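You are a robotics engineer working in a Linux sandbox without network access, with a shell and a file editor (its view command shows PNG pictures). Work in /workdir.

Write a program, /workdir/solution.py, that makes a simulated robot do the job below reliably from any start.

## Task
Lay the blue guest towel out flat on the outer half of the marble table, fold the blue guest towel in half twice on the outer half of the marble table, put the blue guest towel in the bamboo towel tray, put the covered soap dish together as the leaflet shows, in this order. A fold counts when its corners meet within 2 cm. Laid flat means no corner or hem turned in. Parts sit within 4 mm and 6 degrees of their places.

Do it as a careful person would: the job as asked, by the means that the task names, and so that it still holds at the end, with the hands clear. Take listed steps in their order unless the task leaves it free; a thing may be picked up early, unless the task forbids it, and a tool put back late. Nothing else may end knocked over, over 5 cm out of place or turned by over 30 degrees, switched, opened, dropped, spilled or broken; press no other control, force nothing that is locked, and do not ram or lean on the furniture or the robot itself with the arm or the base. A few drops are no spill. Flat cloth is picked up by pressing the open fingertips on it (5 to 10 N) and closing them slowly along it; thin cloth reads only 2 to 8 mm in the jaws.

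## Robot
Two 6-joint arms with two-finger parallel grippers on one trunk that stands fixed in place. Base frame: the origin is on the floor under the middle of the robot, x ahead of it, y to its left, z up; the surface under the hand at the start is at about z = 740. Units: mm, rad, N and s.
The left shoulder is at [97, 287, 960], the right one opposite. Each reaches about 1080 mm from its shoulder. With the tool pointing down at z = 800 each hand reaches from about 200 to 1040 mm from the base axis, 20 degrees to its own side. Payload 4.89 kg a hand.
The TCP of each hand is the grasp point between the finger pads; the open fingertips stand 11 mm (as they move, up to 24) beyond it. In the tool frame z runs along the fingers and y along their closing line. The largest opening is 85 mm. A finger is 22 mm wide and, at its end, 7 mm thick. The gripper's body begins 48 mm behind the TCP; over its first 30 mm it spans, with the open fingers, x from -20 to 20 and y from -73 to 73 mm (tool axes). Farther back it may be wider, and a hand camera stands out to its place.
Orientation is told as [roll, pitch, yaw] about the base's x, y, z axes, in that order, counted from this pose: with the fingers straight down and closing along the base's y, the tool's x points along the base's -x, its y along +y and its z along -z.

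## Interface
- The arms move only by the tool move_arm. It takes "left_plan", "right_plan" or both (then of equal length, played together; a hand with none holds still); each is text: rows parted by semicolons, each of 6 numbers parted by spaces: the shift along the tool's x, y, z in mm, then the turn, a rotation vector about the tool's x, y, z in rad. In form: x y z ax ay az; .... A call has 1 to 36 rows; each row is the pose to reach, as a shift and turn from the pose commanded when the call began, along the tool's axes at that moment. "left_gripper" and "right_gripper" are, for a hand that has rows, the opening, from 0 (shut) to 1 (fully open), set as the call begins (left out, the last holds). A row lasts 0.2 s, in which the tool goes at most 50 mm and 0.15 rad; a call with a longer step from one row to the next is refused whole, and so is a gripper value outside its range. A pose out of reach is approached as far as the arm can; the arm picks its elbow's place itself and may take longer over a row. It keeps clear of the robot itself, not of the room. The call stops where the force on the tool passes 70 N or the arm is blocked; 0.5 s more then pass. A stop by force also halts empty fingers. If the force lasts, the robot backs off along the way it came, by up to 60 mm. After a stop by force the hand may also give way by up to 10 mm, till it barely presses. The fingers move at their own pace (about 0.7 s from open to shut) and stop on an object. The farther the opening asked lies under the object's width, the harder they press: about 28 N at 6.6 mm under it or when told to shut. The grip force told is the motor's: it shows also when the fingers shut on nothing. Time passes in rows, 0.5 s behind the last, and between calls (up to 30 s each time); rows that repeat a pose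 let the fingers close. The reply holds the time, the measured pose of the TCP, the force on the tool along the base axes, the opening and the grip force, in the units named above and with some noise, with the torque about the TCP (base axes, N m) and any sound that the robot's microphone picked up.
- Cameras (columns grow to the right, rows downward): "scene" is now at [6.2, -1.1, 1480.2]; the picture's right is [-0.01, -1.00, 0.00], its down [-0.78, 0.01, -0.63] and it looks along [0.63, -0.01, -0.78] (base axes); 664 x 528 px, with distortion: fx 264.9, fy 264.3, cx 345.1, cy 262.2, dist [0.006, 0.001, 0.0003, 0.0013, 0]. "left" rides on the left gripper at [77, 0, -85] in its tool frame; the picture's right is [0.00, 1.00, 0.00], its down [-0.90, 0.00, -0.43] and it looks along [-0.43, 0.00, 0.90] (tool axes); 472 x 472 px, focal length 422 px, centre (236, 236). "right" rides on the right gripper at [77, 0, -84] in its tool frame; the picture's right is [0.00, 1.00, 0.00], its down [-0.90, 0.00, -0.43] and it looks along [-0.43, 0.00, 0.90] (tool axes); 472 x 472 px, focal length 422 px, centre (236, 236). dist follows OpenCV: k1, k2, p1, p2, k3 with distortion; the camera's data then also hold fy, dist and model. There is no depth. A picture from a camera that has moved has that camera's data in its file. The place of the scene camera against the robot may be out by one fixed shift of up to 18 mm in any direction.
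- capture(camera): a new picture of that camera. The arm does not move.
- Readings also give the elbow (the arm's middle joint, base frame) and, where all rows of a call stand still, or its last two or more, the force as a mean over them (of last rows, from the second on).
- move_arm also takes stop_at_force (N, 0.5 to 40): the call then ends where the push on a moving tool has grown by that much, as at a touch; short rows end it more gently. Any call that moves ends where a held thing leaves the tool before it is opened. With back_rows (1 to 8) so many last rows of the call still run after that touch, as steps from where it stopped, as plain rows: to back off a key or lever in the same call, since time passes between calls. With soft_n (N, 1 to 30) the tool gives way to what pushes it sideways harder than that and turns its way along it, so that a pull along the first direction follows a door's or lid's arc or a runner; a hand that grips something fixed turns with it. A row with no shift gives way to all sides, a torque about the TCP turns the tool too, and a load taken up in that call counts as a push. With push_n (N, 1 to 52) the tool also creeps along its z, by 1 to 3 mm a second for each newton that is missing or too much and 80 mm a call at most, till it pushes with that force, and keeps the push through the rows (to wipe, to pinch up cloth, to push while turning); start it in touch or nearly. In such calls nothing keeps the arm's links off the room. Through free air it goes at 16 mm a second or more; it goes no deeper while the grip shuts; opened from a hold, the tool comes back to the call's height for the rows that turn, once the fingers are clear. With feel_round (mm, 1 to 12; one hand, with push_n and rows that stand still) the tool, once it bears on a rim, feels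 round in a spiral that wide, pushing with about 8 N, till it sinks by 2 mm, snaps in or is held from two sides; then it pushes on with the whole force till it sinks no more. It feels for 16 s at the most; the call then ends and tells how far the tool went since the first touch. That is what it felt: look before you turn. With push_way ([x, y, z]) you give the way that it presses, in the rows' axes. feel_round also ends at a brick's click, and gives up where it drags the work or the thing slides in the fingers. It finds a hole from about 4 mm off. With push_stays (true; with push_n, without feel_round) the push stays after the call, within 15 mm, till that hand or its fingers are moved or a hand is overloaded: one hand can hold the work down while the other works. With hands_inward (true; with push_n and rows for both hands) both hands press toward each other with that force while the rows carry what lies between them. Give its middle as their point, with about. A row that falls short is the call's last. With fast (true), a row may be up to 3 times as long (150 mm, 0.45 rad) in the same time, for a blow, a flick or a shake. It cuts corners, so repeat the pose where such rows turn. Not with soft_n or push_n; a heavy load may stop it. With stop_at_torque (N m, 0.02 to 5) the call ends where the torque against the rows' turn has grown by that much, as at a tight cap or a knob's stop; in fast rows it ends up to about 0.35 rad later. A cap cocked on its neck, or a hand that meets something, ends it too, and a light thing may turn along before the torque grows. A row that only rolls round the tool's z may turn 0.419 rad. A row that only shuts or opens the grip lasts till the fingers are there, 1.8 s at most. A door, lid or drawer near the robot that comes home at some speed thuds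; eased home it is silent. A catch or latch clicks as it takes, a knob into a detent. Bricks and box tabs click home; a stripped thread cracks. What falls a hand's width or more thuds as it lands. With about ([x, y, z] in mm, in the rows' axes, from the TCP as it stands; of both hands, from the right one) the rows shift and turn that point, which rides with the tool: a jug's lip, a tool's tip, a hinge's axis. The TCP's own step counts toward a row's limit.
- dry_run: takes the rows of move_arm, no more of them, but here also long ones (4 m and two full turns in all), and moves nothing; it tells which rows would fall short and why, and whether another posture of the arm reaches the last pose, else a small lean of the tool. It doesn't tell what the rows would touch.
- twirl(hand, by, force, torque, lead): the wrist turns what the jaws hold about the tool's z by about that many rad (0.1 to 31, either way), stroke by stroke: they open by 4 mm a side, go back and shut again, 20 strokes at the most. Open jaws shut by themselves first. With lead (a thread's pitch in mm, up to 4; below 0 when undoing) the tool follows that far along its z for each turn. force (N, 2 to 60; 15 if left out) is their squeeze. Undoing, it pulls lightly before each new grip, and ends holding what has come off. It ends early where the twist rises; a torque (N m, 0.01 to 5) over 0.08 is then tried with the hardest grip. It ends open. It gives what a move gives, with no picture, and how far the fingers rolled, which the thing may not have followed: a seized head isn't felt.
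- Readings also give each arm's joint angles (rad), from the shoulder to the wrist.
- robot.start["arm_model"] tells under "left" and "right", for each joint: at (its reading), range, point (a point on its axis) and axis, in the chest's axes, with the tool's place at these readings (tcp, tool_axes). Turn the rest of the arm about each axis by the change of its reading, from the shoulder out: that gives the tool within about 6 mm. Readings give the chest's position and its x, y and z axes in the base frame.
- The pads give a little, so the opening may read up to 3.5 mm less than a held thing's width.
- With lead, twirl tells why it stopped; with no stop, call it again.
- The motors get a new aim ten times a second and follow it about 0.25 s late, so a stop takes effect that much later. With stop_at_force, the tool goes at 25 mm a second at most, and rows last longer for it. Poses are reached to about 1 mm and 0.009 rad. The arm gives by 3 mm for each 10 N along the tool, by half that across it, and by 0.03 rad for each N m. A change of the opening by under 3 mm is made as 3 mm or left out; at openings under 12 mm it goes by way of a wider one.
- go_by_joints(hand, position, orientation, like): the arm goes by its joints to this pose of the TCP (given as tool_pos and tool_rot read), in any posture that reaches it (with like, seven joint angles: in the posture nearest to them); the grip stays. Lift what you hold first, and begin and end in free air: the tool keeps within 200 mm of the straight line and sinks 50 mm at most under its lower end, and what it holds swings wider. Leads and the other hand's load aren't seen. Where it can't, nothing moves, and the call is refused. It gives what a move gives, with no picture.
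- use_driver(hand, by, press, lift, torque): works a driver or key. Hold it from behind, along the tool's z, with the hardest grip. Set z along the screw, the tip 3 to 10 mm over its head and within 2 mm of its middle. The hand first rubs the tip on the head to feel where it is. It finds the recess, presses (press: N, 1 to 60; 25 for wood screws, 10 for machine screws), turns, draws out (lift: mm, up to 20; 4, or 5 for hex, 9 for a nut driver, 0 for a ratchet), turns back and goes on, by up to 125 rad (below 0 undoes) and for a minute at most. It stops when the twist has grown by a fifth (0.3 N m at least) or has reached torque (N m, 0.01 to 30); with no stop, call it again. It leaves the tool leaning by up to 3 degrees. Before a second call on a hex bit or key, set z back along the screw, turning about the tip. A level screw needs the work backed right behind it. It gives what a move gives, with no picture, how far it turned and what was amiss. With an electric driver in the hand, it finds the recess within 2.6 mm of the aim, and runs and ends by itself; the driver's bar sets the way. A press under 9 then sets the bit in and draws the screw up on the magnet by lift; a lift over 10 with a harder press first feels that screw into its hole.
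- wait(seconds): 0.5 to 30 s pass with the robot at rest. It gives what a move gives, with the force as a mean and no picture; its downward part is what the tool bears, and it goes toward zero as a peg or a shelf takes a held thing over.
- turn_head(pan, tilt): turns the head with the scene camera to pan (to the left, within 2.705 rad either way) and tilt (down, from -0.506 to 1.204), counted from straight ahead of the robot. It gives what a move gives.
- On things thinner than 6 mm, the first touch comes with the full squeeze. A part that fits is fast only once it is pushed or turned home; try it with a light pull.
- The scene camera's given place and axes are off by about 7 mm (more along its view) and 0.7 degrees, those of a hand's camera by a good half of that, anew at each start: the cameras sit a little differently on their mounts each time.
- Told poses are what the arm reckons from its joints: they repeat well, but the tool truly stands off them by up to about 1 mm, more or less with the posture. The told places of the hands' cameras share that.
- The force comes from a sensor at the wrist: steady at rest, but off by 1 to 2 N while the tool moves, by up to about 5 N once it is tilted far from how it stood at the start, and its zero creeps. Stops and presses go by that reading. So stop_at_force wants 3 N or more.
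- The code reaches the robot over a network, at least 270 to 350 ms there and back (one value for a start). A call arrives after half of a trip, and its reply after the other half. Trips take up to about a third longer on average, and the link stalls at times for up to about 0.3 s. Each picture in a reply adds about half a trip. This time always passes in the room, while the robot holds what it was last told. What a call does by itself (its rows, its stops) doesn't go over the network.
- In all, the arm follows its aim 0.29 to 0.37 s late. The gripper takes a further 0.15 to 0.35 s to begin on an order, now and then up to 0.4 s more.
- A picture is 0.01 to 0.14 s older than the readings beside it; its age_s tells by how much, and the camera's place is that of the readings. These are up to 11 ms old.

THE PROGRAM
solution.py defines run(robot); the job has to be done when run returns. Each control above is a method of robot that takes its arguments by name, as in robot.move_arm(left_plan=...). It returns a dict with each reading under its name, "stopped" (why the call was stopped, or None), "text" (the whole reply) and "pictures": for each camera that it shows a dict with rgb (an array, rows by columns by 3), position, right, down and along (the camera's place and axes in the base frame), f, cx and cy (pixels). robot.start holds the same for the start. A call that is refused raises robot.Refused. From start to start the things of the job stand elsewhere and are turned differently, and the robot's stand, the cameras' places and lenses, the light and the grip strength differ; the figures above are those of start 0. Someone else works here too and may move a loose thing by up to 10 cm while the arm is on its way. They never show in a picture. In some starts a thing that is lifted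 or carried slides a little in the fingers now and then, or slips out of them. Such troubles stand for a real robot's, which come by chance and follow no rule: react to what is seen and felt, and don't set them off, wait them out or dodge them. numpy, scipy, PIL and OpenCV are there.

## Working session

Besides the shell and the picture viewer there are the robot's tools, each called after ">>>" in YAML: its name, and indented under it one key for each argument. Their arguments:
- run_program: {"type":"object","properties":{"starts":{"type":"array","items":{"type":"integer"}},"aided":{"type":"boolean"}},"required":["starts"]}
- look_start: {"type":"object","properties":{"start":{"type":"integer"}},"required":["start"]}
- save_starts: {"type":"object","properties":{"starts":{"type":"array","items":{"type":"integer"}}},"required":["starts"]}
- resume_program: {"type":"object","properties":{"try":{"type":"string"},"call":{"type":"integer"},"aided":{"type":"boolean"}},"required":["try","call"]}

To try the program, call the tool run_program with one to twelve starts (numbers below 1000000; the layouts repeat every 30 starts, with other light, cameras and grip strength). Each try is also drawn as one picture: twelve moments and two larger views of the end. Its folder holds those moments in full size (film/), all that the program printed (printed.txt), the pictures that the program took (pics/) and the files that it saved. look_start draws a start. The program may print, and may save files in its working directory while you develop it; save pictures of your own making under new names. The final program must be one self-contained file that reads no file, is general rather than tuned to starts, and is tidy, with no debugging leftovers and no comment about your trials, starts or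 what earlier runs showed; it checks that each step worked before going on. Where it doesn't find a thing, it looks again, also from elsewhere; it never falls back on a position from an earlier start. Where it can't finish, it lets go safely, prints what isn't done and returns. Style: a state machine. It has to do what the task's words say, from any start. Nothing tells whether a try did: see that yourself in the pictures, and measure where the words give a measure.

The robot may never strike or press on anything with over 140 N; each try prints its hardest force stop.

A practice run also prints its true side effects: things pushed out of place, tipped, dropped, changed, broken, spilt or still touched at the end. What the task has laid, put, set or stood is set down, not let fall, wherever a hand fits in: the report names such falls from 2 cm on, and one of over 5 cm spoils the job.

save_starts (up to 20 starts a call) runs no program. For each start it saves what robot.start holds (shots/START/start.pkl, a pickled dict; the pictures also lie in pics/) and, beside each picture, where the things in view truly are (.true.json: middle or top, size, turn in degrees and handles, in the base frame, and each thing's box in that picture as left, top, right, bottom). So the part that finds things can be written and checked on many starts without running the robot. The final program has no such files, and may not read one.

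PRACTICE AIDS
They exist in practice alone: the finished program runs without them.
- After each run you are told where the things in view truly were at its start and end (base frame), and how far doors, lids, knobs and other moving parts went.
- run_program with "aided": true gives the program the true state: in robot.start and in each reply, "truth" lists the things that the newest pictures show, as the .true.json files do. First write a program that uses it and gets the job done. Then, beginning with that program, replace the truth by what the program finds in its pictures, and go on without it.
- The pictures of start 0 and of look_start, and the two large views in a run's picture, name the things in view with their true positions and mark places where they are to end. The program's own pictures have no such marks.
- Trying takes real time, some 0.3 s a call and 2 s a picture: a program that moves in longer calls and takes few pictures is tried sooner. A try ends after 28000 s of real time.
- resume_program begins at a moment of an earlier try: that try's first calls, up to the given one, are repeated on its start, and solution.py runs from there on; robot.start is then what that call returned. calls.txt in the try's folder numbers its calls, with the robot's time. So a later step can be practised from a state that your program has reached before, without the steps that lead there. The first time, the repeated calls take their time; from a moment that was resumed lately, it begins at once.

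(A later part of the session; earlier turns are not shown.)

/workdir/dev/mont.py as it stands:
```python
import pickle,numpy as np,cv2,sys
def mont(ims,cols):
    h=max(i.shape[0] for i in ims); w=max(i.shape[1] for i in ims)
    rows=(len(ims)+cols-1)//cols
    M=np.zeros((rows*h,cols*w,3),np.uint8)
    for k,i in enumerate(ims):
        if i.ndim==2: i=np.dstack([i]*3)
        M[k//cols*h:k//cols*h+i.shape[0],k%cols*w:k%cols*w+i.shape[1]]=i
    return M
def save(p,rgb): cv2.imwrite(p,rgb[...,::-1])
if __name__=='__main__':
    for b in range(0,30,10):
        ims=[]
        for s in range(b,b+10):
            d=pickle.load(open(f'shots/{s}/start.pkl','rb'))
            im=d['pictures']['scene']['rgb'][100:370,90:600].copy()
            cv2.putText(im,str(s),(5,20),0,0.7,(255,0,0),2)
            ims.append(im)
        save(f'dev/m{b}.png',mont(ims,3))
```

```bash
cd /workdir; python3 - <<'E'
import json,pickle
for s in range(30):
    T={}
    for c in ['scene','left','right']:
        for x in json.load(open(f'/workdir/shots/{s}/pics/000_{c}.true.json'))['things']:
            T.setdefault(x['name'],[])
            if x.get('centre',x.get('top')) not in [y.get('centre',y.get('top')) for y in T[x['name']]]: T[x['name']].append(x)
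    b=T['soap board'][0]['centre']
    tb=[b[0]+5,b[1]-355]
    def f(n):
        return ' '.join('(%d,%d,%d,t%d)'%(x['centre'][0]-tb[0],x['centre'][1]-tb[1],x.get('yaw',0),x.get('tilt',0)) for x in T.get(n,[]))
    d=pickle.load(open(f'shots/{s}/start.pkl','rb'))
    print(s,tb[:2],T['soap board'][0]['foot_top_z'],T['soap board'][0]['yaw'],'tw',f('blue guest towel'),'tray',f('bamboo towel tray'),'leaf',f('soap dish leaflet'),'grid',f('bamboo drain grid'),'soap',f('lavender guest soap'),'cov',f('china soap dish cover'),'dish',f('china soap dish'), [k for k in T if k not in ('blue guest towel','bamboo towel tray','soap dish leaflet','bamboo drain grid','lavender guest soap','china soap dish cover','china soap dish','soap board','tray','outer half of the marble table')])
for s in range(30):
    d=pickle.load(open(f'shots/{s}/start.pkl','rb'))
    P=d['pictures']
    print(s,d['left_tool_pos'],d['right_tool_pos'],d['head pan, tilt'],P['scene']['position'],P['scene']['f'],P['scene']['rgb'].shape,P['left']['f'],P['left']['rgb'].shape,P['right']['f'],P['left'].get('dist'),d['chest position'])
E
```

```text
0 [613.0, 0.0] [740.0, 748.0] -90.0 tw (-2,-11,0,t0) tray (-86,-401,-90,t0) leaf  grid (-101,440,-120,t5) soap (-184,292,-98,t18) (-98,263,147,t0) cov (131,455,-105,t6) dish (7,355,-90,t0) []
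1 [663.0, 150.0] [740.0, 748.0] -90.0 tw (41,-14,0,t0) tray (-68,-312,-98,t0) leaf  grid (-110,445,134,t5) soap (-170,329,-157,t0) (-85,305,-93,t0) cov (120,355,-90,t0) dish (7,355,-90,t0) []
2 [613.0, 50.0] [740.0, 748.0] -90.0 tw (-70,-25,0,t0) tray (-69,-300,-91,t0) leaf  grid (-139,395,-94,t0) soap (-183,252,62,t15) (-106,251,-103,t14) cov (120,355,-90,t0) dish (7,355,-90,t0) []
3 [513.0, 200.0] [740.0, 748.0] -90.0 tw (-20,39,0,t0) tray (-69,-379,-89,t0) leaf (279,17,-107,t0) grid  soap (-184,251,-164,t15) (-142,333,-166,t0) cov (120,355,-90,t0) dish (7,355,-90,t0) []
4 [613.0, 50.0] [740.0, 748.0] -90.0 tw (-6,-48,0,t0) tray (-66,-356,-89,t0) leaf  grid (-80,296,-91,t5) soap (-186,330,127,t13) (105,281,85,t0) cov (146,418,151,t0) dish (7,355,-90,t0) []
5 [563.0, 100.0] [740.0, 748.0] -90.0 tw (-27,44,0,t0) tray (-82,-354,-88,t0) leaf  grid (-159,387,55,t0) soap (-100,257,-44,t16) (60,250,175,t18) cov (175,430,143,t5) dish (7,355,-90,t0) []
6 [663.0, 100.0] [740.0, 748.0] -90.0 tw (-35,32,0,t0) tray (-83,-359,-88,t0) leaf  grid (-148,423,-21,t5) soap (-154,273,-68,t0) (-85,305,-93,t0) cov (177,437,-75,t6) dish (7,355,-90,t0) []
7 [563.0, 150.0] [740.0, 748.0] -90.0 tw (30,1,0,t0) tray (-82,-355,-90,t0) leaf (305,71,-84,t0) grid (-104,447,127,t5) soap (-155,289,-19,t0) (-85,305,-93,t0) cov (120,355,-90,t0) dish (7,355,-90,t0) []
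8 [663.0, 50.0] [740.0, 748.0] -90.0 tw (-21,37,0,t0) tray (-65,-380,-90,t0) leaf  grid (-140,446,-164,t14) soap (-133,334,-152,t0) (106,262,31,t0) cov (145,439,30,t5) dish (7,355,-90,t0) []
9 [663.0, 100.0] [740.0, 748.0] -90.0 tw (28,-39,0,t0) tray (-85,-380,-90,t0) leaf  grid (-153,415,135,t0) soap (-186,253,-160,t14) (-111,262,-107,t0) cov (135,415,9,t0) dish (7,355,-90,t0) []
10 [513.0, 50.0] [740.0, 748.0] -90.0 tw (-26,40,0,t0) tray (-75,-387,-88,t0) leaf (311,156,-90,t0) grid (-114,392,164,t0) soap (-151,305,-86,t0) (-85,305,-93,t0) cov (120,355,-90,t0) dish (7,355,-90,t0) []
11 [563.0, 150.0] [740.0, 748.0] -90.0 tw (-15,-20,0,t0) tray (-67,-382,-91,t0) leaf (237,4,-73,t0) grid (-151,436,-180,t5) soap (-186,255,-73,t18) (-120,349,159,t0) cov (120,355,-90,t0) dish (7,355,-90,t0) []
12 [613.0, 100.0] [740.0, 748.0] -90.0 tw (0,66,0,t0) tray (-76,-406,-91,t0) leaf (296,42,-86,t0) grid (-125,459,-15,t10) soap (-142,271,85,t0) (-170,362,-7,t0) cov (153,451,36,t5) dish (7,355,-90,t0) []
13 [613.0, 150.0] [740.0, 748.0] -90.0 tw (26,21,0,t0) tray (-66,-337,-87,t0) leaf  grid (-147,439,-53,t5) soap (-164,270,-101,t0) (-83,332,-63,t0) cov (120,355,-90,t0) dish (7,355,-90,t0) []
14 [613.0, 150.0] [740.0, 748.0] -90.0 tw (22,33,0,t0) tray (-74,-412,-89,t0) leaf  grid (-121,446,-156,t0) soap (-153,249,-136,t12) (-128,317,172,t0) cov (120,355,-90,t0) dish (7,355,-90,t0) []
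15 [713.0, 150.0] [740.0, 748.0] -90.0 tw (25,5,0,t0) tray (-62,-312,-90,t0) leaf  grid (-169,451,-103,t5) soap (-166,332,-162,t0) (-82,423,-137,t0) cov (129,421,-96,t0) dish (7,355,-90,t0) []
16 [613.0, 100.0] [740.0, 748.0] -90.0 tw (12,41,0,t0) tray (-80,-315,-89,t0) leaf  grid (-106,440,-150,t0) soap (-164,249,89,t15) (-105,342,-7,t0) cov (120,355,-90,t0) dish (7,355,-90,t0) []
17 [663.0, 50.0] [740.0, 748.0] -90.0 tw (39,12,0,t0) tray (-72,-389,-94,t0) leaf (302,45,-97,t0) grid (-124,446,63,t5) soap (-143,335,-108,t0) (-176,251,-125,t16) cov (171,440,-127,t5) dish (7,355,-90,t0) []
18 [563.0, 50.0] [740.0, 748.0] -90.0 tw (12,60,0,t0) tray (-70,-391,-90,t0) leaf  grid (-94,425,-110,t5) soap (-166,276,21,t0) (-85,305,-93,t0) cov (120,355,-90,t0) dish (7,355,-90,t0) []
19 [663.0, 100.0] [740.0, 748.0] -90.0 tw (32,21,0,t0) tray (-78,-282,-93,t0) leaf  grid (-125,455,-85,t5) soap (-165,313,51,t0) (-101,249,77,t13) cov (113,384,-85,t0) dish (7,355,-90,t0) []
20 [613.0, 150.0] [740.0, 748.0] -90.0 tw (27,-46,0,t0) tray (-88,-345,-89,t0) leaf  grid (-118,446,88,t5) soap (-143,255,-116,t16) (-77,321,-26,t0) cov (180,439,106,t6) dish (7,355,-90,t0) []
21 [613.0, 200.0] [740.0, 748.0] -90.0 tw (1,-21,0,t0) tray (-65,-380,-90,t0) leaf  grid (-92,424,-73,t5) soap (-186,382,55,t13) (98,249,-58,t12) cov (129,440,70,t0) dish (7,355,-90,t0) []
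22 [613.0, 50.0] [740.0, 748.0] -90.0 tw (-14,64,0,t0) tray (-27,-275,-90,t0) leaf  grid (-172,409,86,t0) soap (-165,252,74,t14) (-85,305,-93,t0) cov (120,355,-90,t0) dish (7,355,-90,t0) []
23 [713.0, 50.0] [740.0, 748.0] -90.0 tw (13,-31,0,t0) tray (-78,-345,-91,t0) leaf  grid (-145,438,-126,t5) soap (-151,332,-107,t0) (-85,305,-93,t0) cov (120,355,-90,t0) dish (7,355,-90,t0) []
24 [513.0, 100.0] [740.0, 748.0] -90.0 tw (-19,-5,0,t0) tray (-71,-318,-89,t0) leaf  grid (-103,385,176,t0) soap (-163,296,-119,t0) (-76,295,74,t0) cov (152,428,-162,t5) dish (7,355,-90,t0) []
25 [713.0, 0.0] [740.0, 748.0] -90.0 tw (3,62,0,t0) tray (-67,-409,-89,t0) leaf  grid (-129,451,-144,t5) soap (127,317,96,t0) (-131,293,-152,t0) cov (150,438,17,t5) dish (7,355,-90,t0) []
26 [513.0, 50.0] [740.0, 748.0] -90.0 tw (-7,-11,0,t0) tray (-75,-323,-88,t0) leaf (269,7,-72,t0) grid (-100,456,-3,t14) soap (-166,284,91,t0) (-72,272,-82,t0) cov (169,441,-168,t4) dish (7,355,-90,t0) []
27 [563.0, 150.0] [740.0, 748.0] -90.0 tw (17,53,0,t0) tray (-50,-273,-89,t0) leaf (283,54,-88,t0) grid (-118,403,-2,t0) soap (-151,305,-86,t0) (-85,305,-93,t0) cov (120,355,-90,t0) dish (7,355,-90,t0) []
28 [663.0, 100.0] [740.0, 748.0] -90.0 tw (-9,80,0,t0) tray (-65,-380,-90,t0) leaf  grid (-110,461,179,t12) soap (-185,287,129,t13) (-10,251,-12,t17) cov (120,355,-90,t0) dish (7,355,-90,t0) []
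29 [713.0, 50.0] [740.0, 748.0] -90.0 tw (-9,-54,0,t0) tray (-83,-396,-89,t0) leaf  grid (-133,445,-160,t0) soap (-90,204,104,t0) (-82,292,8,t0) cov (138,428,99,t6) dish (7,355,-90,t0) []
0 [631.6, 441.9, 989.4] [535.9, -164.5, 985.9] [-0.012, 0.894] [ 6.2000e+00 -1.1000e+00  1.4802e+03] 264.9 (528, 664, 3) 421.5 (472, 472, 3) 421.5 None [0.0, -0.0, 960.0]
1 [423.6, 488.9, 1047.3] [559.3, -35.7, 1061.7] [0.182, 0.873] [   6.2   17.  1482. ] 316.9 (528, 664, 3) 421.5 (472, 472, 3) 421.5 None [-0.0, -0.1, 960.0]
2 [584.8, 475.1, 987.8] [560.4, -24.3, 1023.5] [0.063, 0.897] [   5.9    5.7 1479.9] 341.2 (528, 664, 3) 421.5 (472, 472, 3) 421.5 None [-0.1, 0.0, 959.8]
3 [489.8, 566.8, 993.7] [556.3, 65.3, 1025.8] [0.29, 1.0] [  -5.6   23.9 1470.8] 316.1 (528, 664, 3) 421.5 (472, 472, 3) 421.5 None [0.1, -0.0, 960.0]
4 [527.3, 436.1, 996.7] [552.2, -96.5, 1076.2] [0.049, 0.866] [   8.2    4.6 1482.7] 256.6 (528, 664, 3) 421.5 (472, 472, 3) 421.5 None [-0.1, -0.2, 960.1]
5 [482.3, 501.1, 1093.3] [473.4, 26.1, 1086.2] [0.138, 0.923] [   3.2   12.4 1477.4] 346.2 (528, 664, 3) 421.5 (472, 472, 3) 421.5 None [0.2, -0.0, 959.9]
6 [440.9, 500.0, 996.1] [557.3, -60.4, 997.9] [0.126, 0.862] [   7.8   11.9 1483. ] 340.6 (528, 664, 3) 421.5 (472, 472, 3) 421.5 None [0.1, -0.1, 960.2]
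7 [443.7, 426.8, 1092.5] [559.3, 38.9, 1024.1] [0.192, 0.911] [   3.2   17.4 1478.5] 278.5 (528, 664, 3) 421.5 (472, 472, 3) 421.5 None [-0.0, 0.0, 960.0]
8 [565.4, 527.2, 1027.7] [560.2, -24.0, 1022.7] [0.066, 0.855] [   8.9    6.3 1483.8] 284.5 (528, 664, 3) 421.5 (472, 472, 3) 421.5 None [-0.0, -0.1, 960.0]
9 [505.4, 514.9, 1024.1] [559.1, -36.4, 1010.0] [0.106, 0.86] [   8.2   10.  1483.3] 304.3 (528, 664, 3) 421.5 (472, 472, 3) 421.5 None [-0.0, 0.1, 959.9]
10 [482.8, 506.2, 1019.5] [556.3, -65.4, 1055.0] [0.063, 0.977] [-5.0000e-01  5.5000e+00  1.4727e+03] 346.8 (528, 664, 3) 421.5 (472, 472, 3) 421.5 None [0.0, -0.1, 959.9]
11 [483.0, 558.5, 1072.6] [558.6, 48.5, 1018.8] [0.211, 0.962] [-9.000e-01  1.830e+01  1.474e+03] 290.3 (528, 664, 3) 421.5 (472, 472, 3) 421.5 None [0.0, -0.0, 960.0]
12 [462.6, 542.6, 1032.0] [560.2, 8.4, 1025.2] [0.101, 0.864] [   8.     9.6 1483. ] 261.6 (528, 664, 3) 421.5 (472, 472, 3) 421.5 None [-0.1, 0.1, 959.9]
13 [482.8, 542.1, 1060.3] [555.2, 77.7, 1037.7] [0.166, 0.881] [   5.9   15.4 1481.3] 306.1 (528, 664, 3) 421.5 (472, 472, 3) 421.5 None [-0.0, 0.0, 959.9]
14 [527.3, 570.8, 1069.4] [559.8, -23.9, 997.6] [0.173, 0.892] [   5.    16.  1480.3] 290.6 (528, 664, 3) 421.5 (472, 472, 3) 421.5 None [0.1, -0.2, 959.8]
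15 [517.6, 457.4, 1065.5] [560.5, -1.7, 1059.5] [0.161, 0.82] [  10.2   15.6 1487.1] 323.8 (528, 664, 3) 421.5 (472, 472, 3) 421.5 None [-0.1, -0.2, 960.1]
16 [401.1, 446.8, 1079.7] [559.1, -30.5, 1071.6] [0.115, 0.913] [   4.3   10.5 1478.4] 296.5 (528, 664, 3) 421.5 (472, 472, 3) 421.5 None [-0.1, 0.1, 959.9]
17 [513.4, 364.7, 1036.7] [602.9, -58.6, 1010.0] [0.051, 0.853] [   9.1    4.9 1483.9] 260.6 (528, 664, 3) 421.5 (472, 472, 3) 421.5 None [-0.0, 0.1, 960.1]
18 [532.3, 399.6, 1079.0] [559.3, -43.2, 1061.4] [0.061, 0.901] [   5.6    5.6 1479.4] 341.7 (528, 664, 3) 421.5 (472, 472, 3) 421.5 None [-0.0, -0.1, 959.9]
19 [461.2, 388.1, 986.5] [560.9, -7.5, 1030.9] [0.122, 0.864] [   7.8   11.5 1483. ] 329.4 (528, 664, 3) 421.5 (472, 472, 3) 421.5 None [-0.1, 0.2, 960.1]
20 [464.3, 510.3, 1091.0] [559.6, -35.4, 1018.3] [0.188, 0.92] [   2.6   16.9 1477.7] 359.3 (528, 664, 3) 421.5 (472, 472, 3) 421.5 None [-0.1, -0.0, 959.9]
21 [452.8, 482.0, 1068.4] [466.2, 86.6, 1044.0] [0.25, 0.915] [   1.8   22.3 1478.2] 264.8 (528, 664, 3) 421.5 (472, 472, 3) 421.5 None [-0.0, -0.1, 960.0]
22 [478.5, 423.1, 1011.1] [554.7, -82.9, 1046.8] [0.084, 0.731] [  16.8    8.6 1496. ] 354.8 (528, 664, 3) 421.5 (472, 472, 3) 421.5 None [0.0, -0.2, 960.0]
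23 [487.1, 413.4, 1038.5] [598.1, -104.6, 1015.0] [0.028, 0.651] [  21.6    3.1 1504.5] 297.6 (528, 664, 3) 421.5 (472, 472, 3) 421.5 None [0.0, -0.1, 959.9]
24 [530.9, 559.0, 1005.5] [474.2, 15.7, 1088.0] [0.143, 0.948] [1.2000e+00 1.2600e+01 1.4754e+03] 320.6 (528, 664, 3) 421.5 (472, 472, 3) 421.5 None [-0.0, -0.2, 960.0]
25 [505.3, 369.4, 1020.2] [618.0, -118.1, 1054.6] [0.003, 0.822] [1.1300e+01 4.0000e-01 1.4869e+03] 311.2 (528, 664, 3) 421.5 (472, 472, 3) 421.5 None [0.1, 0.0, 960.1]
26 [618.8, 502.4, 1080.1] [555.3, -77.2, 1073.5] [0.066, 0.942] [   2.3    5.9 1475.6] 343.4 (528, 664, 3) 421.5 (472, 472, 3) 421.5 None [0.0, 0.1, 960.1]
27 [390.3, 515.6, 1086.6] [470.8, 57.6, 993.3] [0.194, 0.934] [   1.5   17.1 1476.5] 276.0 (528, 664, 3) 421.5 (472, 472, 3) 421.5 None [0.1, 0.1, 959.9]
28 [508.3, 559.6, 1066.5] [598.8, -67.0, 1001.4] [0.103, 0.881] [   6.7    9.6 1481.3] 261.5 (528, 664, 3) 421.5 (472, 472, 3) 421.5 None [-0.0, -0.1, 960.0]
29 [564.9, 398.3, 1009.0] [552.3, -96.6, 1004.1] [0.042, 0.82] [  11.3    4.1 1487. ] 290.9 (528, 664, 3) 421.5 (472, 472, 3) 421.5 None [-0.2, 0.0, 959.8]
```

```bash
cd /workdir; cat > dev/base0.py <<'E'
import numpy as np, cv2, time, pickle
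from scipy.spatial.transform import Rotation as Rot, Slerp
R0=np.diag([-1.,1.,-1.])
def orient(yaw=0.,pitch=0.,roll=0.):
    return Rot.from_euler('xyz',[roll,pitch,yaw]).as_matrix()@R0
class Rig:
    def __init__(s,robot):
        s.r=robot; s.last=robot.start; s.cmd={}
        for h in ('left','right'): s.sync(h)
    def pose(s,h):
        r=s.last[h+'_tool_rot']
        return np.array(s.last[h+'_tool_pos'],float),orient(r[2],r[1],r[0])
    def sync(s,h): s.cmd[h]=s.pose(h)
    def rows(s,h,path):
        p0,Q=s.cmd[h]
        return '; '.join(' '.join('%.4f'%v for v in np.r_[Q.T@(p-p0),Rot.from_matrix(Q.T@R).as_rotvec()]) for p,R in path)
    def play(s,paths,grip=None,**kw):
        a=dict(kw)
        for h,p in paths.items(): a[h+'_plan']=s.rows(h,p)
        for h,g in (grip or {}).items(): a[h+'_gripper']=g
        s.last=s.r.move_arm(**a)
        for h,p in paths.items():
            if s.last['stopped'] or 'push_n' in kw: s.sync(h)
            else: s.cmd[h]=p[-1]
        return s.last
    def go(s,goals,grip=None,step=45.,turn=.14,hold=0,**kw):
        n=1
        G={}
        for h,(p,R) in goals.items():
            p0,Q=s.cmd[h]
            if R is None: R=Q
            G[h]=(np.array(p,float),R)
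            n=max(n,int(np.ceil(np.linalg.norm(G[h][0]-p0)/step)),int(np.ceil(Rot.from_matrix(Q.T@R).magnitude()/turn)))
        paths={}
        for h,(p,R) in G.items():
            p0,Q=s.cmd[h]; v=Rot.from_matrix(Q.T@R).as_rotvec()
            paths[h]=[(p0+(p-p0)*k/n,Q@Rot.from_rotvec(v*k/n).as_matrix()) for k in range(1,n+1)]+[(p,R)]*hold
        for k in range(0,n+hold,36):
            out=s.play({h:p[k:k+36] for h,p in paths.items()},grip,**kw)
            if out['stopped']: break
        return out
    def look(s,c):
        s.last=s.r.capture(camera=c); return s.last['pictures'][c]
def find(tr,name): return [t for t in tr if t['name']==name]
E
cat dev/base0.py > solution.py; cat >> solution.py <<'E'
def run(robot):
    g=Rig(robot)
    tr=robot.start['truth']
    print(type(tr), tr)
    t=time.time()
    o=g.go({'left':([450,520,1150],orient()),'right':([450,-400,1150],orient())})
    print(time.time()-t,o['text'],list(o['pictures']),o.keys())
    t=time.time(); g.look('scene'); print(time.time()-t, g.last['text'], g.last['truth'])
    o=g.go({'right':([680,40,1000],orient(0,-0.6))}); print(o['text'])
    g.look('right')
    o=g.go({'right':([730,140,960],orient(0,-0.6))}); print(o['text'])
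    g.look('right')
    o=g.go({'right':([730,-20,960],orient(0,-0.6))}); print(o['text'])
    g.look('right')
    o=g.go({'right':([600,-10,1050],orient(0,0.2))}); print(o['text'])
    g.look('right')
    o=g.go({'right':([640,-10,930],orient(0,0.44))}); print(o['text'])
    g.look('right')
    o=g.go({'right':([450,-400,1100],orient())})
    for p,pt in (([640,355,1050],0.44),([660,355,860],0.44),([530,440,850],0.44),([500,290,850],0.44),([790,455,900],0.44),([700,455,880],-0.5),([480,440,830],-0.5)):
        o=g.go({'left':(p,orient(0,pt))}); print(o['text'])
        g.look('left')
    print(g.last['truth'])
E
```

```text
(no output)
```

>>> run_program:
  starts: [0]
  aided: true

```text
start 0: the program ran to its end; ended at 38 s after 27 calls; force stops 0; side effects: none; picture: runs/003_start0/film.png
truly, at the start (base frame, mm): blue guest towel middle [611.0, -11.0, 762.0], its own corners [[713.0, -77.0, 743.0], [600.0, -56.0, 743.0], [502.0, -104.0, 759.0], [613.0, 149.0, 748.0]], 29% lying open; outer half of the marble table top [613.0, 0.0, 740.0], turned 90.0 degrees; tray top [527.0, -401.0, 746.0], turned -90.0 degrees; bamboo drain grid middle [512.0, 440.0, 755.0], turned -120.0 degrees; lavender guest soap middle [429.0, 292.0, 757.0], turned -98.0 degrees; lavender guest soap middle [515.0, 263.0, 759.0], turned 147.0 degrees; china soap dish cover middle [744.0, 455.0, 786.0], turned -105.0 degrees; china soap dish middle [620.0, 355.0, 758.0], turned -90.0 degrees; soap board middle [608.0, 355.0, 744.0], turned -90.0 degrees; bamboo towel tray middle [527.0, -401.0, 754.0], turned -90.0 degrees
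truly, at the end (base frame, mm): blue guest towel middle [611.0, -11.0, 762.0], its own corners [[713.0, -77.0, 743.0], [600.0, -56.0, 743.0], [502.0, -104.0, 759.0], [613.0, 149.0, 748.0]], 29% lying open; tray top [527.0, -401.0, 746.0], turned -90.0 degrees; bamboo drain grid middle [512.0, 440.0, 755.0], turned -120.0 degrees; lavender guest soap middle [429.0, 292.0, 757.0], turned -98.0 degrees; lavender guest soap middle [515.0, 263.0, 759.0], turned 147.0 degrees; china soap dish cover middle [744.0, 455.0, 786.0], turned -105.0 degrees; soap board middle [608.0, 355.0, 744.0], turned -90.0 degrees; china soap dish middle [620.0, 355.0, 758.0], turned -90.0 degrees; bamboo towel tray middle [527.0, -401.0, 754.0], turned -90.0 degrees
 z of: [2.618, -3.316]
chest position: [-0.1, -0.0, 960.0]
chest axes: [[1.0, 0.0001, 0.0], [-0.0001, 1.0, 0.0], [0.0, 0.0, 1.0]]
head pan, tilt: [-0.012, 0.894]
t: 37.7
left_tool_pos: [480.1, 439.7, 830.7]
left_tool_rot: [-0.002, -0.502, 0.002]
left_ft_force: [-0.2, 1.1, 0.3]
left_torque: [-0.12, 0.02, -0.09]
left_width: 85.3
left_gripper_force: 0.0
left_joint angles: [-0.52, 0.187, 0.0, 2.686, 3.318, 1.328, -0.464]
left_elbow: [132.0, 452.8, 1378.1]
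right_tool_pos: [449.9, -400.1, 1099.8]
right_tool_rot: [0.002, 0.002, 0.0]
right_ft_force: [0.3, 0.1, -0.1]
right_torque: [0.0, 0.02, 0.0]
right_width: 85.3
right_gripper_force: 0.1
right_joint angles: [-0.3, -0.297, 0.0, 1.93, 1.63, 1.569, -0.3]
right_elbow: [-57.1, -376.9, 1366.0]
left joints allow a turn about the tool's z of: [2.443, -3.491]
chest position: [-0.1, -0.0, 960.0]
chest axes: [[1.0, 0.0001, 0.0001], [-0.0001, 1.0, 0.0], [-0.0001, 0.0, 1.0]]
head pan, tilt: [-0.012, 0.894]
[{'name': 'blue guest towel', 'centre': [611.0, -11.0, 762.0], 'corners': [[562.0, 99.0, 757.0], [502.0, -104.0, 759.0], [736.0, -50.0, 747.0], [613.0, 149.0, 748.0]], 'top_z': 818.0, 'own_corners': [[713.0, -77.0, 743.0], [600.0, -56.0, 743.0], [502.0, -104.0, 759.0], [613.0, 149.0, 748.0]], 'lies_open': 0.29}, {'name': 'outer half of the marble table', 'top': [613.0, 0.0, 740.0], 'size': [1270.0, 420.0], 'yaw': 90.0}, {'name': 'tray', 'top': [527.0, -401.0, 746.0], 'size': [288.0, 208.0], 'yaw': -90.0}, {'name': 'bamboo drain grid', 'centre': [512.0, 440.0, 755.0], 'size': [100.0, 56.0, 22.0], 'yaw': -120.0, 'tilt': 5, 'foot_top_z': [740.0, 771.0]}, {'name': 'lavender guest soap', 'centre': [429.0, 292.0, 757.0], 'size': [46.0, 34.0, 22.0], 'yaw': -98.0, 'tilt': 18, 'foot_top_z': [740.0, 773.0]}, {'name': 'lavender guest soap', 'centre': [515.0, 263.0, 759.0], 'size': [46.0, 34.0, 22.0], 'yaw': 147.0, 'tilt': 0, 'foot_top_z': [748.0, 770.0]}, {'name': 'china soap dish cover', 'centre': [744.0, 455.0, 786.0], 'size': [123.0, 79.0, 78.0], 'yaw': -105.0, 'tilt': 6, 'foot_top_z': [740.0, 833.0]}, {'name': 'soap board', 'centre': [608.0, 355.0, 744.0], 'size': [190.0, 340.0, 8.0], 'yaw': -90.0, 'tilt': 0, 'foot_top_z': [740.0, 748.0]}, {'name': 'china soap dish', 'centre': [620.0, 355.0,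 758.0], 'size': [130.0, 86.0, 20.0], 'yaw': -90.0, 'tilt': 0, 'foot_top_z': [748.0, 768.0]}, {'name': 'bamboo towel tray', 'centre': [527.0, -401.0, 754.0], 'size': [300.0, 220.0, 28.0], 'yaw': -90.0, 'tilt': 0, 'foot_top_z': [740.0, 768.0]}]
```

```bash
cd /workdir; ls -R runs/003_start0; cat runs/003_start0/calls.txt | cut -c1-200; sed -n 2,75p runs/003_start0/printed.txt | cut -c1-600
```

```text
runs/003_start0:
calls.txt
film
film.png
pics
printed.txt
solution.py

runs/003_start0/film:
00_0s.png
01_3s.png
02_3s.png
03_8s.png
04_13s.png
05_19s.png
06_19s.png
07_25s.png
08_32s.png
09_38s.png
10_38s.png
11_38s.png

runs/003_start0/pics:
000_left.json
000_left.png
000_right.json
000_right.png
000_scene.json
000_scene.png
002_scene.json
002_scene.png
004_right.json
004_right.png
007_right.json
007_right.png
009_right.json
009_right.png
012_right.json
012_right.png
014_right.json
014_right.png
018_left.json
018_left.png
020_left.json
020_left.png
023_left.json
023_left.png
025_left.json
025_left.png
028_left.json
028_left.png
030_left.json
030_left.png
033_left.json
033_left.png
1 2.3 s move_arm
2 2.6 s capture
3 6.2 s move_arm
4 6.6 s capture
5 8.4 s move_arm
6 8.7 s capture
7 10.7 s move_arm
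8 11.0 s capture
9 13.4 s move_arm
10 13.7 s capture
11 15.5 s move_arm
12 15.8 s capture
13 19.4 s move_arm
14 21.8 s move_arm
15 22.2 s capture
16 24.4 s move_arm
17 24.7 s capture
18 26.7 s move_arm
19 27.0 s capture
20 29.0 s move_arm
21 29.3 s capture
22 32.1 s move_arm
23 32.4 s capture
24 35.0 s move_arm
25 35.3 s capture
26 37.7 s move_arm
27 38.0 s capture
8.253429889678955 t: 2.3
left_tool_pos: [450.1, 519.7, 1149.5]
left_tool_rot: [-0.002, -0.002, 0.002]
left_ft_force: [-0.4, 0.3, 0.3]
left_torque: [-0.02, -0.07, 0.0]
left_width: 85.3
left_gripper_force: 0.0
left_joint angles: [-0.592, -0.267, 0.0, 1.782, 1.517, 1.569, -0.59]
left_elbow: [-29.0, 352.2, 1370.2]
right_tool_pos: [449.5, -399.8, 1150.0]
right_tool_rot: [0.003, -0.003, 0.0]
right_ft_force: [0.2, 0.1, 0.0]
right_torque: [-0.02, 0.05, -0.01]
right_width: 85.3
right_gripper_force: 0.0
right_joint angles: [-0.3, -0.298, 0.0, 1.805, 1.506, 1.567, -0.302]
right_elbow: [-58.1, -376.0, 1365.9]
left joints allow a turn about the tool's z of: [2.443, -3.491]
right joints allow a turn about the tool's z of: [3.316, -2.618]
chest position: [-0.1, -0.0, 960.0]
chest axes: [[1.0, 0.0, 0.0001], [0.0, 1.0, 0.0], [-0.0001, 0.0, 1.0]]
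head pan, tilt: [-0.012, 0.894] [] dict_keys(['stopped', 'text', 't', 'left_tool_pos', 'left_tool_rot', 'left_ft_force', 'left_torque', 'left_width', 'left_gripper_force', 'left_joint angles', 'left_elbow', 'right_tool_pos', 'right_tool_rot', 'right_ft_force', 'right_torque', 'right_width', 'right_gripper_force', 'right_joint angles', 'right_elbow', "left joints allow a turn about the tool's z of", "right joints allow a turn about the tool's z of", 'chest position', 'chest axes', 'head pan, tilt', 'truth', 'pictures'])
2.780789613723755 taken [{'name': 'blue guest towel', 'centre': [611.0, -11.0, 762.0], 'corners': [[562.0, 99.0, 757.0], [502.0, -104.0, 759.0], [736.0, -50.0, 747.0], [613.0, 149.0, 748.0]], 'top_z': 818.0, 'own_corners': [[713.0, -77.0, 743.0], [600.0, -56.0, 743.0], [502.0, -104.0, 759.0], [613.0, 149.0, 748.0]], 'lies_open': 0.29}, {'name': 'outer half of the marble table', 'top': [613.0, 0.0, 740.0], 'size': [1270.0, 420.0], 'yaw': 90.0}, {'name': 'tray', 'top': [527.0, -401.0, 746.0], 'size': [288.0, 208.0], 'yaw': -90.0}, {'name': 'bamboo drain grid', 'centre': [512.0, 440.0, 755.0], 's
t: 6.2
left_tool_pos: [450.1, 520.1, 1149.5]
left_tool_rot: [0.0, 0.002, 0.002]
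left_ft_force: [-0.1, 0.5, 0.0]
left_torque: [-0.05, -0.06, 0.0]
left_width: 85.3
left_gripper_force: 0.0
left_joint angles: [-0.59, -0.265, 0.0, 1.78, 1.515, 1.571, -0.588]
left_elbow: [-29.0, 352.2, 1370.2]
right_tool_pos: [679.7, 40.3, 999.4]
right_tool_rot: [-0.007, -0.599, 0.002]
right_ft_force: [1.4, -1.1, -0.1]
right_torque: [0.12, 0.15, 0.12]
right_width: 85.3
right_gripper_force: 0.1
right_joint angles: [0.56, 0.538, 0.0, 1.499, 2.557, 1.88, 0.476]
right_elbow: [240.0, -299.0, 1324.9]
right joints allow a turn about the tool's z of: [2.443, -3.491]
chest position: [0.1, 0.1, 960.0]
chest axes: [[1.0, 0.0001, -0.0001], [-0.0001, 1.0, -0.0001], [0.0001, 0.0001, 1.0]]
head pan, tilt: [-0.012, 0.894]
t: 8.4
left_tool_pos: [450.1, 520.2, 1149.5]
left_tool_rot: [0.0, 0.002, 0.002]
left_ft_force: [0.4, 0.0, -0.1]
left_torque: [0.03, 0.03, 0.0]
left_width: 85.3
left_gripper_force: 0.0
left_joint angles: [-0.59, -0.265, 0.0, 1.78, 1.515, 1.571, -0.588]
left_elbow: [-29.0, 352.2, 1370.2]
right_tool_pos: [729.6, 139.7, 959.4]
right_tool_rot: [-0.007, -0.599, 0.004]
right_ft_force: [1.6, -1.3, -0.6]
right_torque: [0.14, 0.13, 0.12]
right_width: 85.3
right_gripper_force: 0.1
right_joint angles: [0.637, 0.812, 0.0, 1.126, 2.438, 1.918, 0.546]
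right_elbow: [304.1, -231.2, 1252.0]
right joints allow a turn about the tool's z of: [2.443, -3.491]
chest position: [0.1, 0.1, 960.0]
chest axes: [[1.0, 0.0001, -0.0001], [-0.0001, 1.0, -0.0001], [0.0001, 0.0001, 1.0]]
head pan, tilt: [-0.012, 0.894]
t: 10.7
left_tool_pos: [450.2, 519.5, 1149.7]
left_tool_rot: [-0.001, 0.002, 0.002]
left_ft_force: [-0.1, 0.0, 0.3]
left_torque: [0.01, -0.03, 0.0]
left_width: 85.3
left_gripper_force: 0.0
left_joint angles: [-0.59, -0.265, 0.0, 1.78, 1.513, 1.571, -0.588]
left_elbow: [-29.0, 352.2, 1370.2]
```

View /workdir/runs/003_start0/film.png

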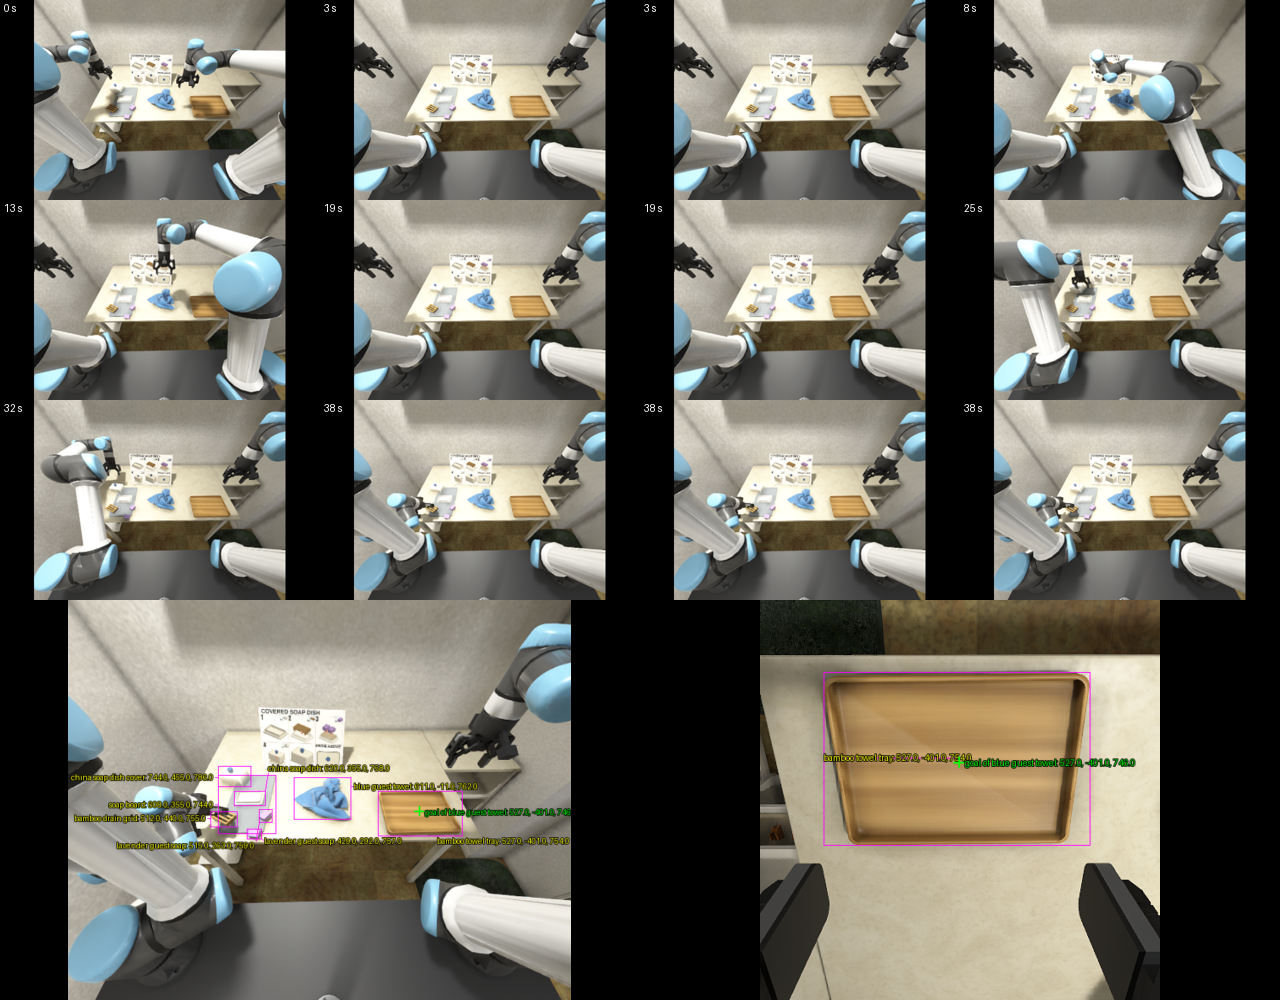

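```bash
cd /workdir; cat > dev/show.py <<'E'
import sys,cv2,glob,numpy as np
sys.path.insert(0,'/workdir/dev')
from mont import mont
# usage: show.py out cols scale files...
out,cols,sc=sys.argv[1],int(sys.argv[2]),float(sys.argv[3])
ims=[]
for f in sys.argv[4:]:
    im=cv2.imread(f)
    im=cv2.resize(im,None,fx=sc,fy=sc,interpolation=cv2.INTER_AREA if sc<1 else cv2.INTER_CUBIC)
    cv2.putText(im,f.split('/')[-1][:-4],(5,15),0,0.5,(0,0,255),1)
    ims.append(im)
cv2.imwrite(out,mont(ims,cols))
E
python3 - <<'E'
import cv2,numpy as np
P='/workdir/runs/003_start0/pics/'
ims=[cv2.resize(cv2.imread(P+f)[::-1,::-1],None,fx=1.6,fy=1.6,interpolation=cv2.INTER_CUBIC) for f in ['007_right.png','009_right.png']]
cv2.imwrite('/workdir/dev/a.png',np.hstack(ims))
E
python3 dev/show.py dev/b.png 3 1 runs/003_start0/pics/0{12,14}_right.png runs/003_start0/pics/0{18,20,23,25,28,30,33}_left.png
```

```text
(no output)
```

View /workdir/dev/a.png

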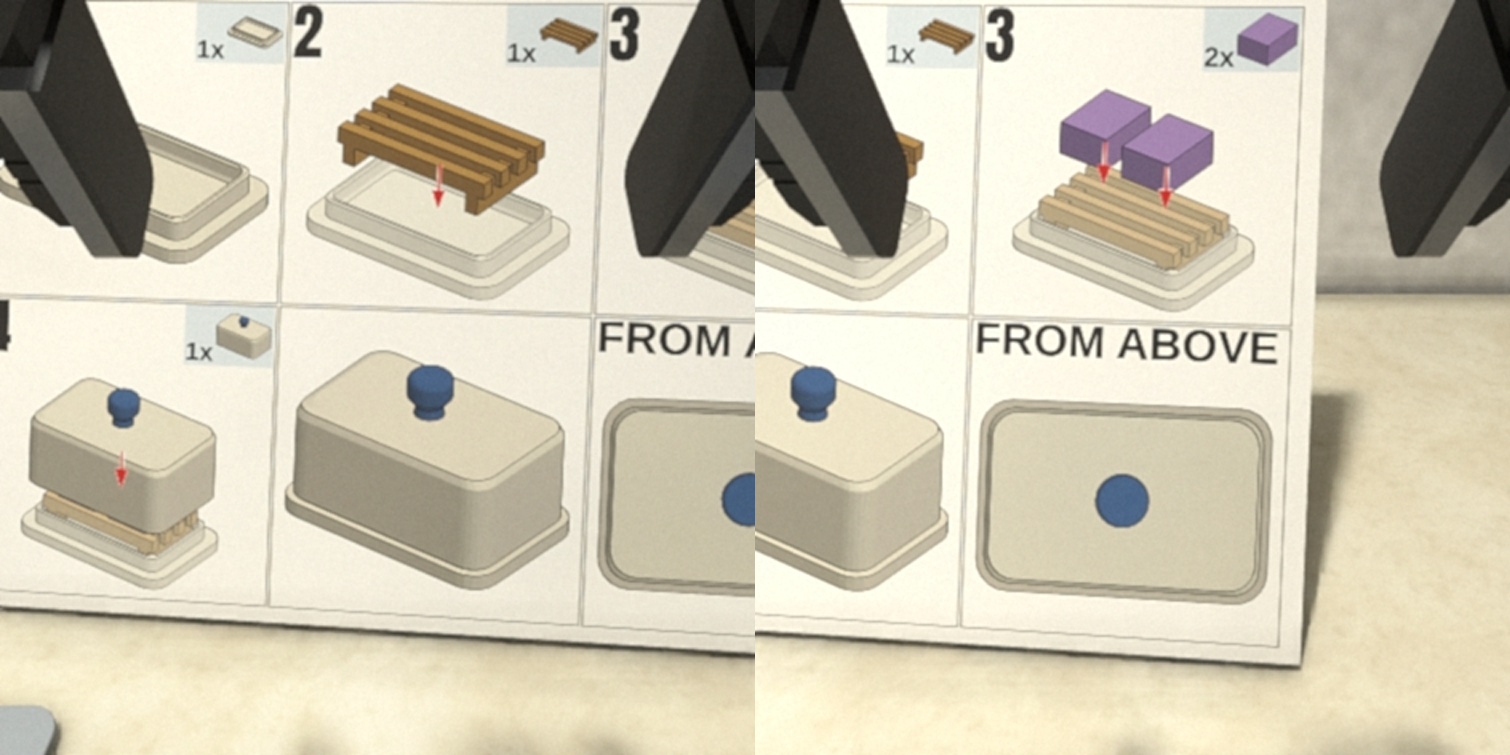

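View /workdir/dev/b.png

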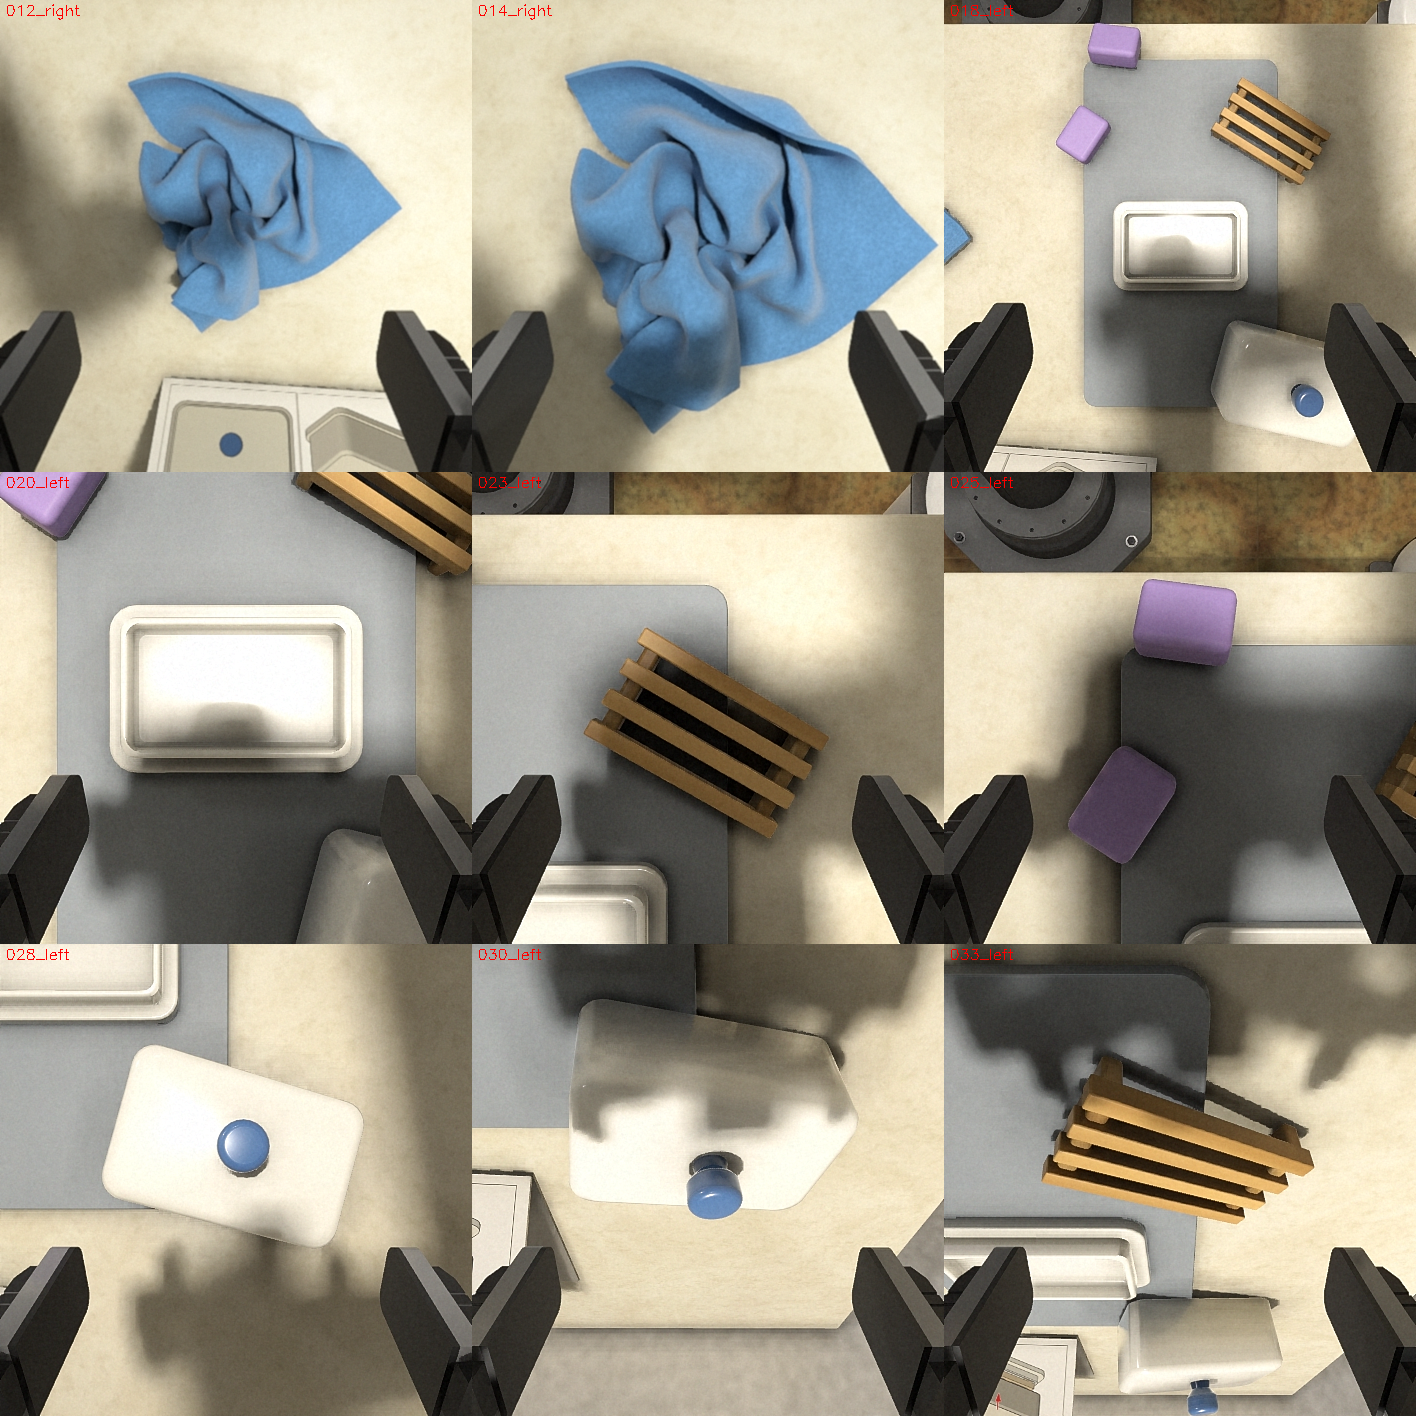

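```bash
cd /workdir; cat >> dev/base0.py <<'E'
def st(g,h,tag=''):
    o=g.last
    print('%6.1f'%o['t'],tag,h,o[h+'_tool_pos'],'F',o[h+'_ft_force'],'w',o[h+'_width'],'gf',o[h+'_gripper_force'],'stop',o['stopped'],flush=True)
def tw(g,tag=''):
    t=find(g.last['truth'],'blue guest towel')
    if t: print('   towel',tag,t[0]['own_corners'],'open',t[0]['lies_open'],'top',t[0]['top_z'],'c',t[0]['centre'],{k:v for k,v in t[0].items() if k not in('name','own_corners','lies_open','top_z','centre','corners','box')})
    return t[0] if t else None
E
cat dev/base0.py > solution.py; cat >> solution.py <<'E'
def pinch(g,h,xy,yaw,w,f=7):
    R=orient(yaw)
    g.go({h:([xy[0],xy[1],860],R)},{h:w/85})
    g.go({h:([xy[0],xy[1],790],R)}); st(g,h,'pre')
    g.go({h:([xy[0],xy[1],745],R)},step=5,stop_at_force=4); st(g,h,'touch')
    print(g.last['text'][:300])
    g.play({h:[g.cmd[h]]*4},push_n=f); st(g,h,'push')
    g.look(h)
    g.play({h:[g.cmd[h]]*8},{h:0},push_n=f); st(g,h,'shut')
    g.look(h)
def run(robot):
    g=Rig(robot)
    t0=time.time()
    pinch(g,'left',(612,149-22),0,50)
    g.go({'left':(g.cmd['left'][0]+[0,0,40],None)},step=15); st(g,'left','lift'); g.look('left'); tw(g)
    print(time.time()-t0)
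    pinch(g,'right',(512,-88),-0.5,50)
    g.go({'right':(g.cmd['right'][0]+[0,0,40],None)},step=15); st(g,'right','lift'); g.look('right'); tw(g)
    print(time.time()-t0)
    g.go({'left':([560,150,950],orient(0)),'right':([560,-110,950],orient(0))},step=25); st(g,'left'); st(g,'right'); g.look('scene'); tw(g)
    g.go({'left':([560,150,1130],orient(0)),'right':([560,-110,1130],orient(0))},step=25); st(g,'left'); st(g,'right'); g.look('scene'); tw(g)
    g.look('left'); g.look('right')
    print(time.time()-t0)
E
```

```text
(no output)
```

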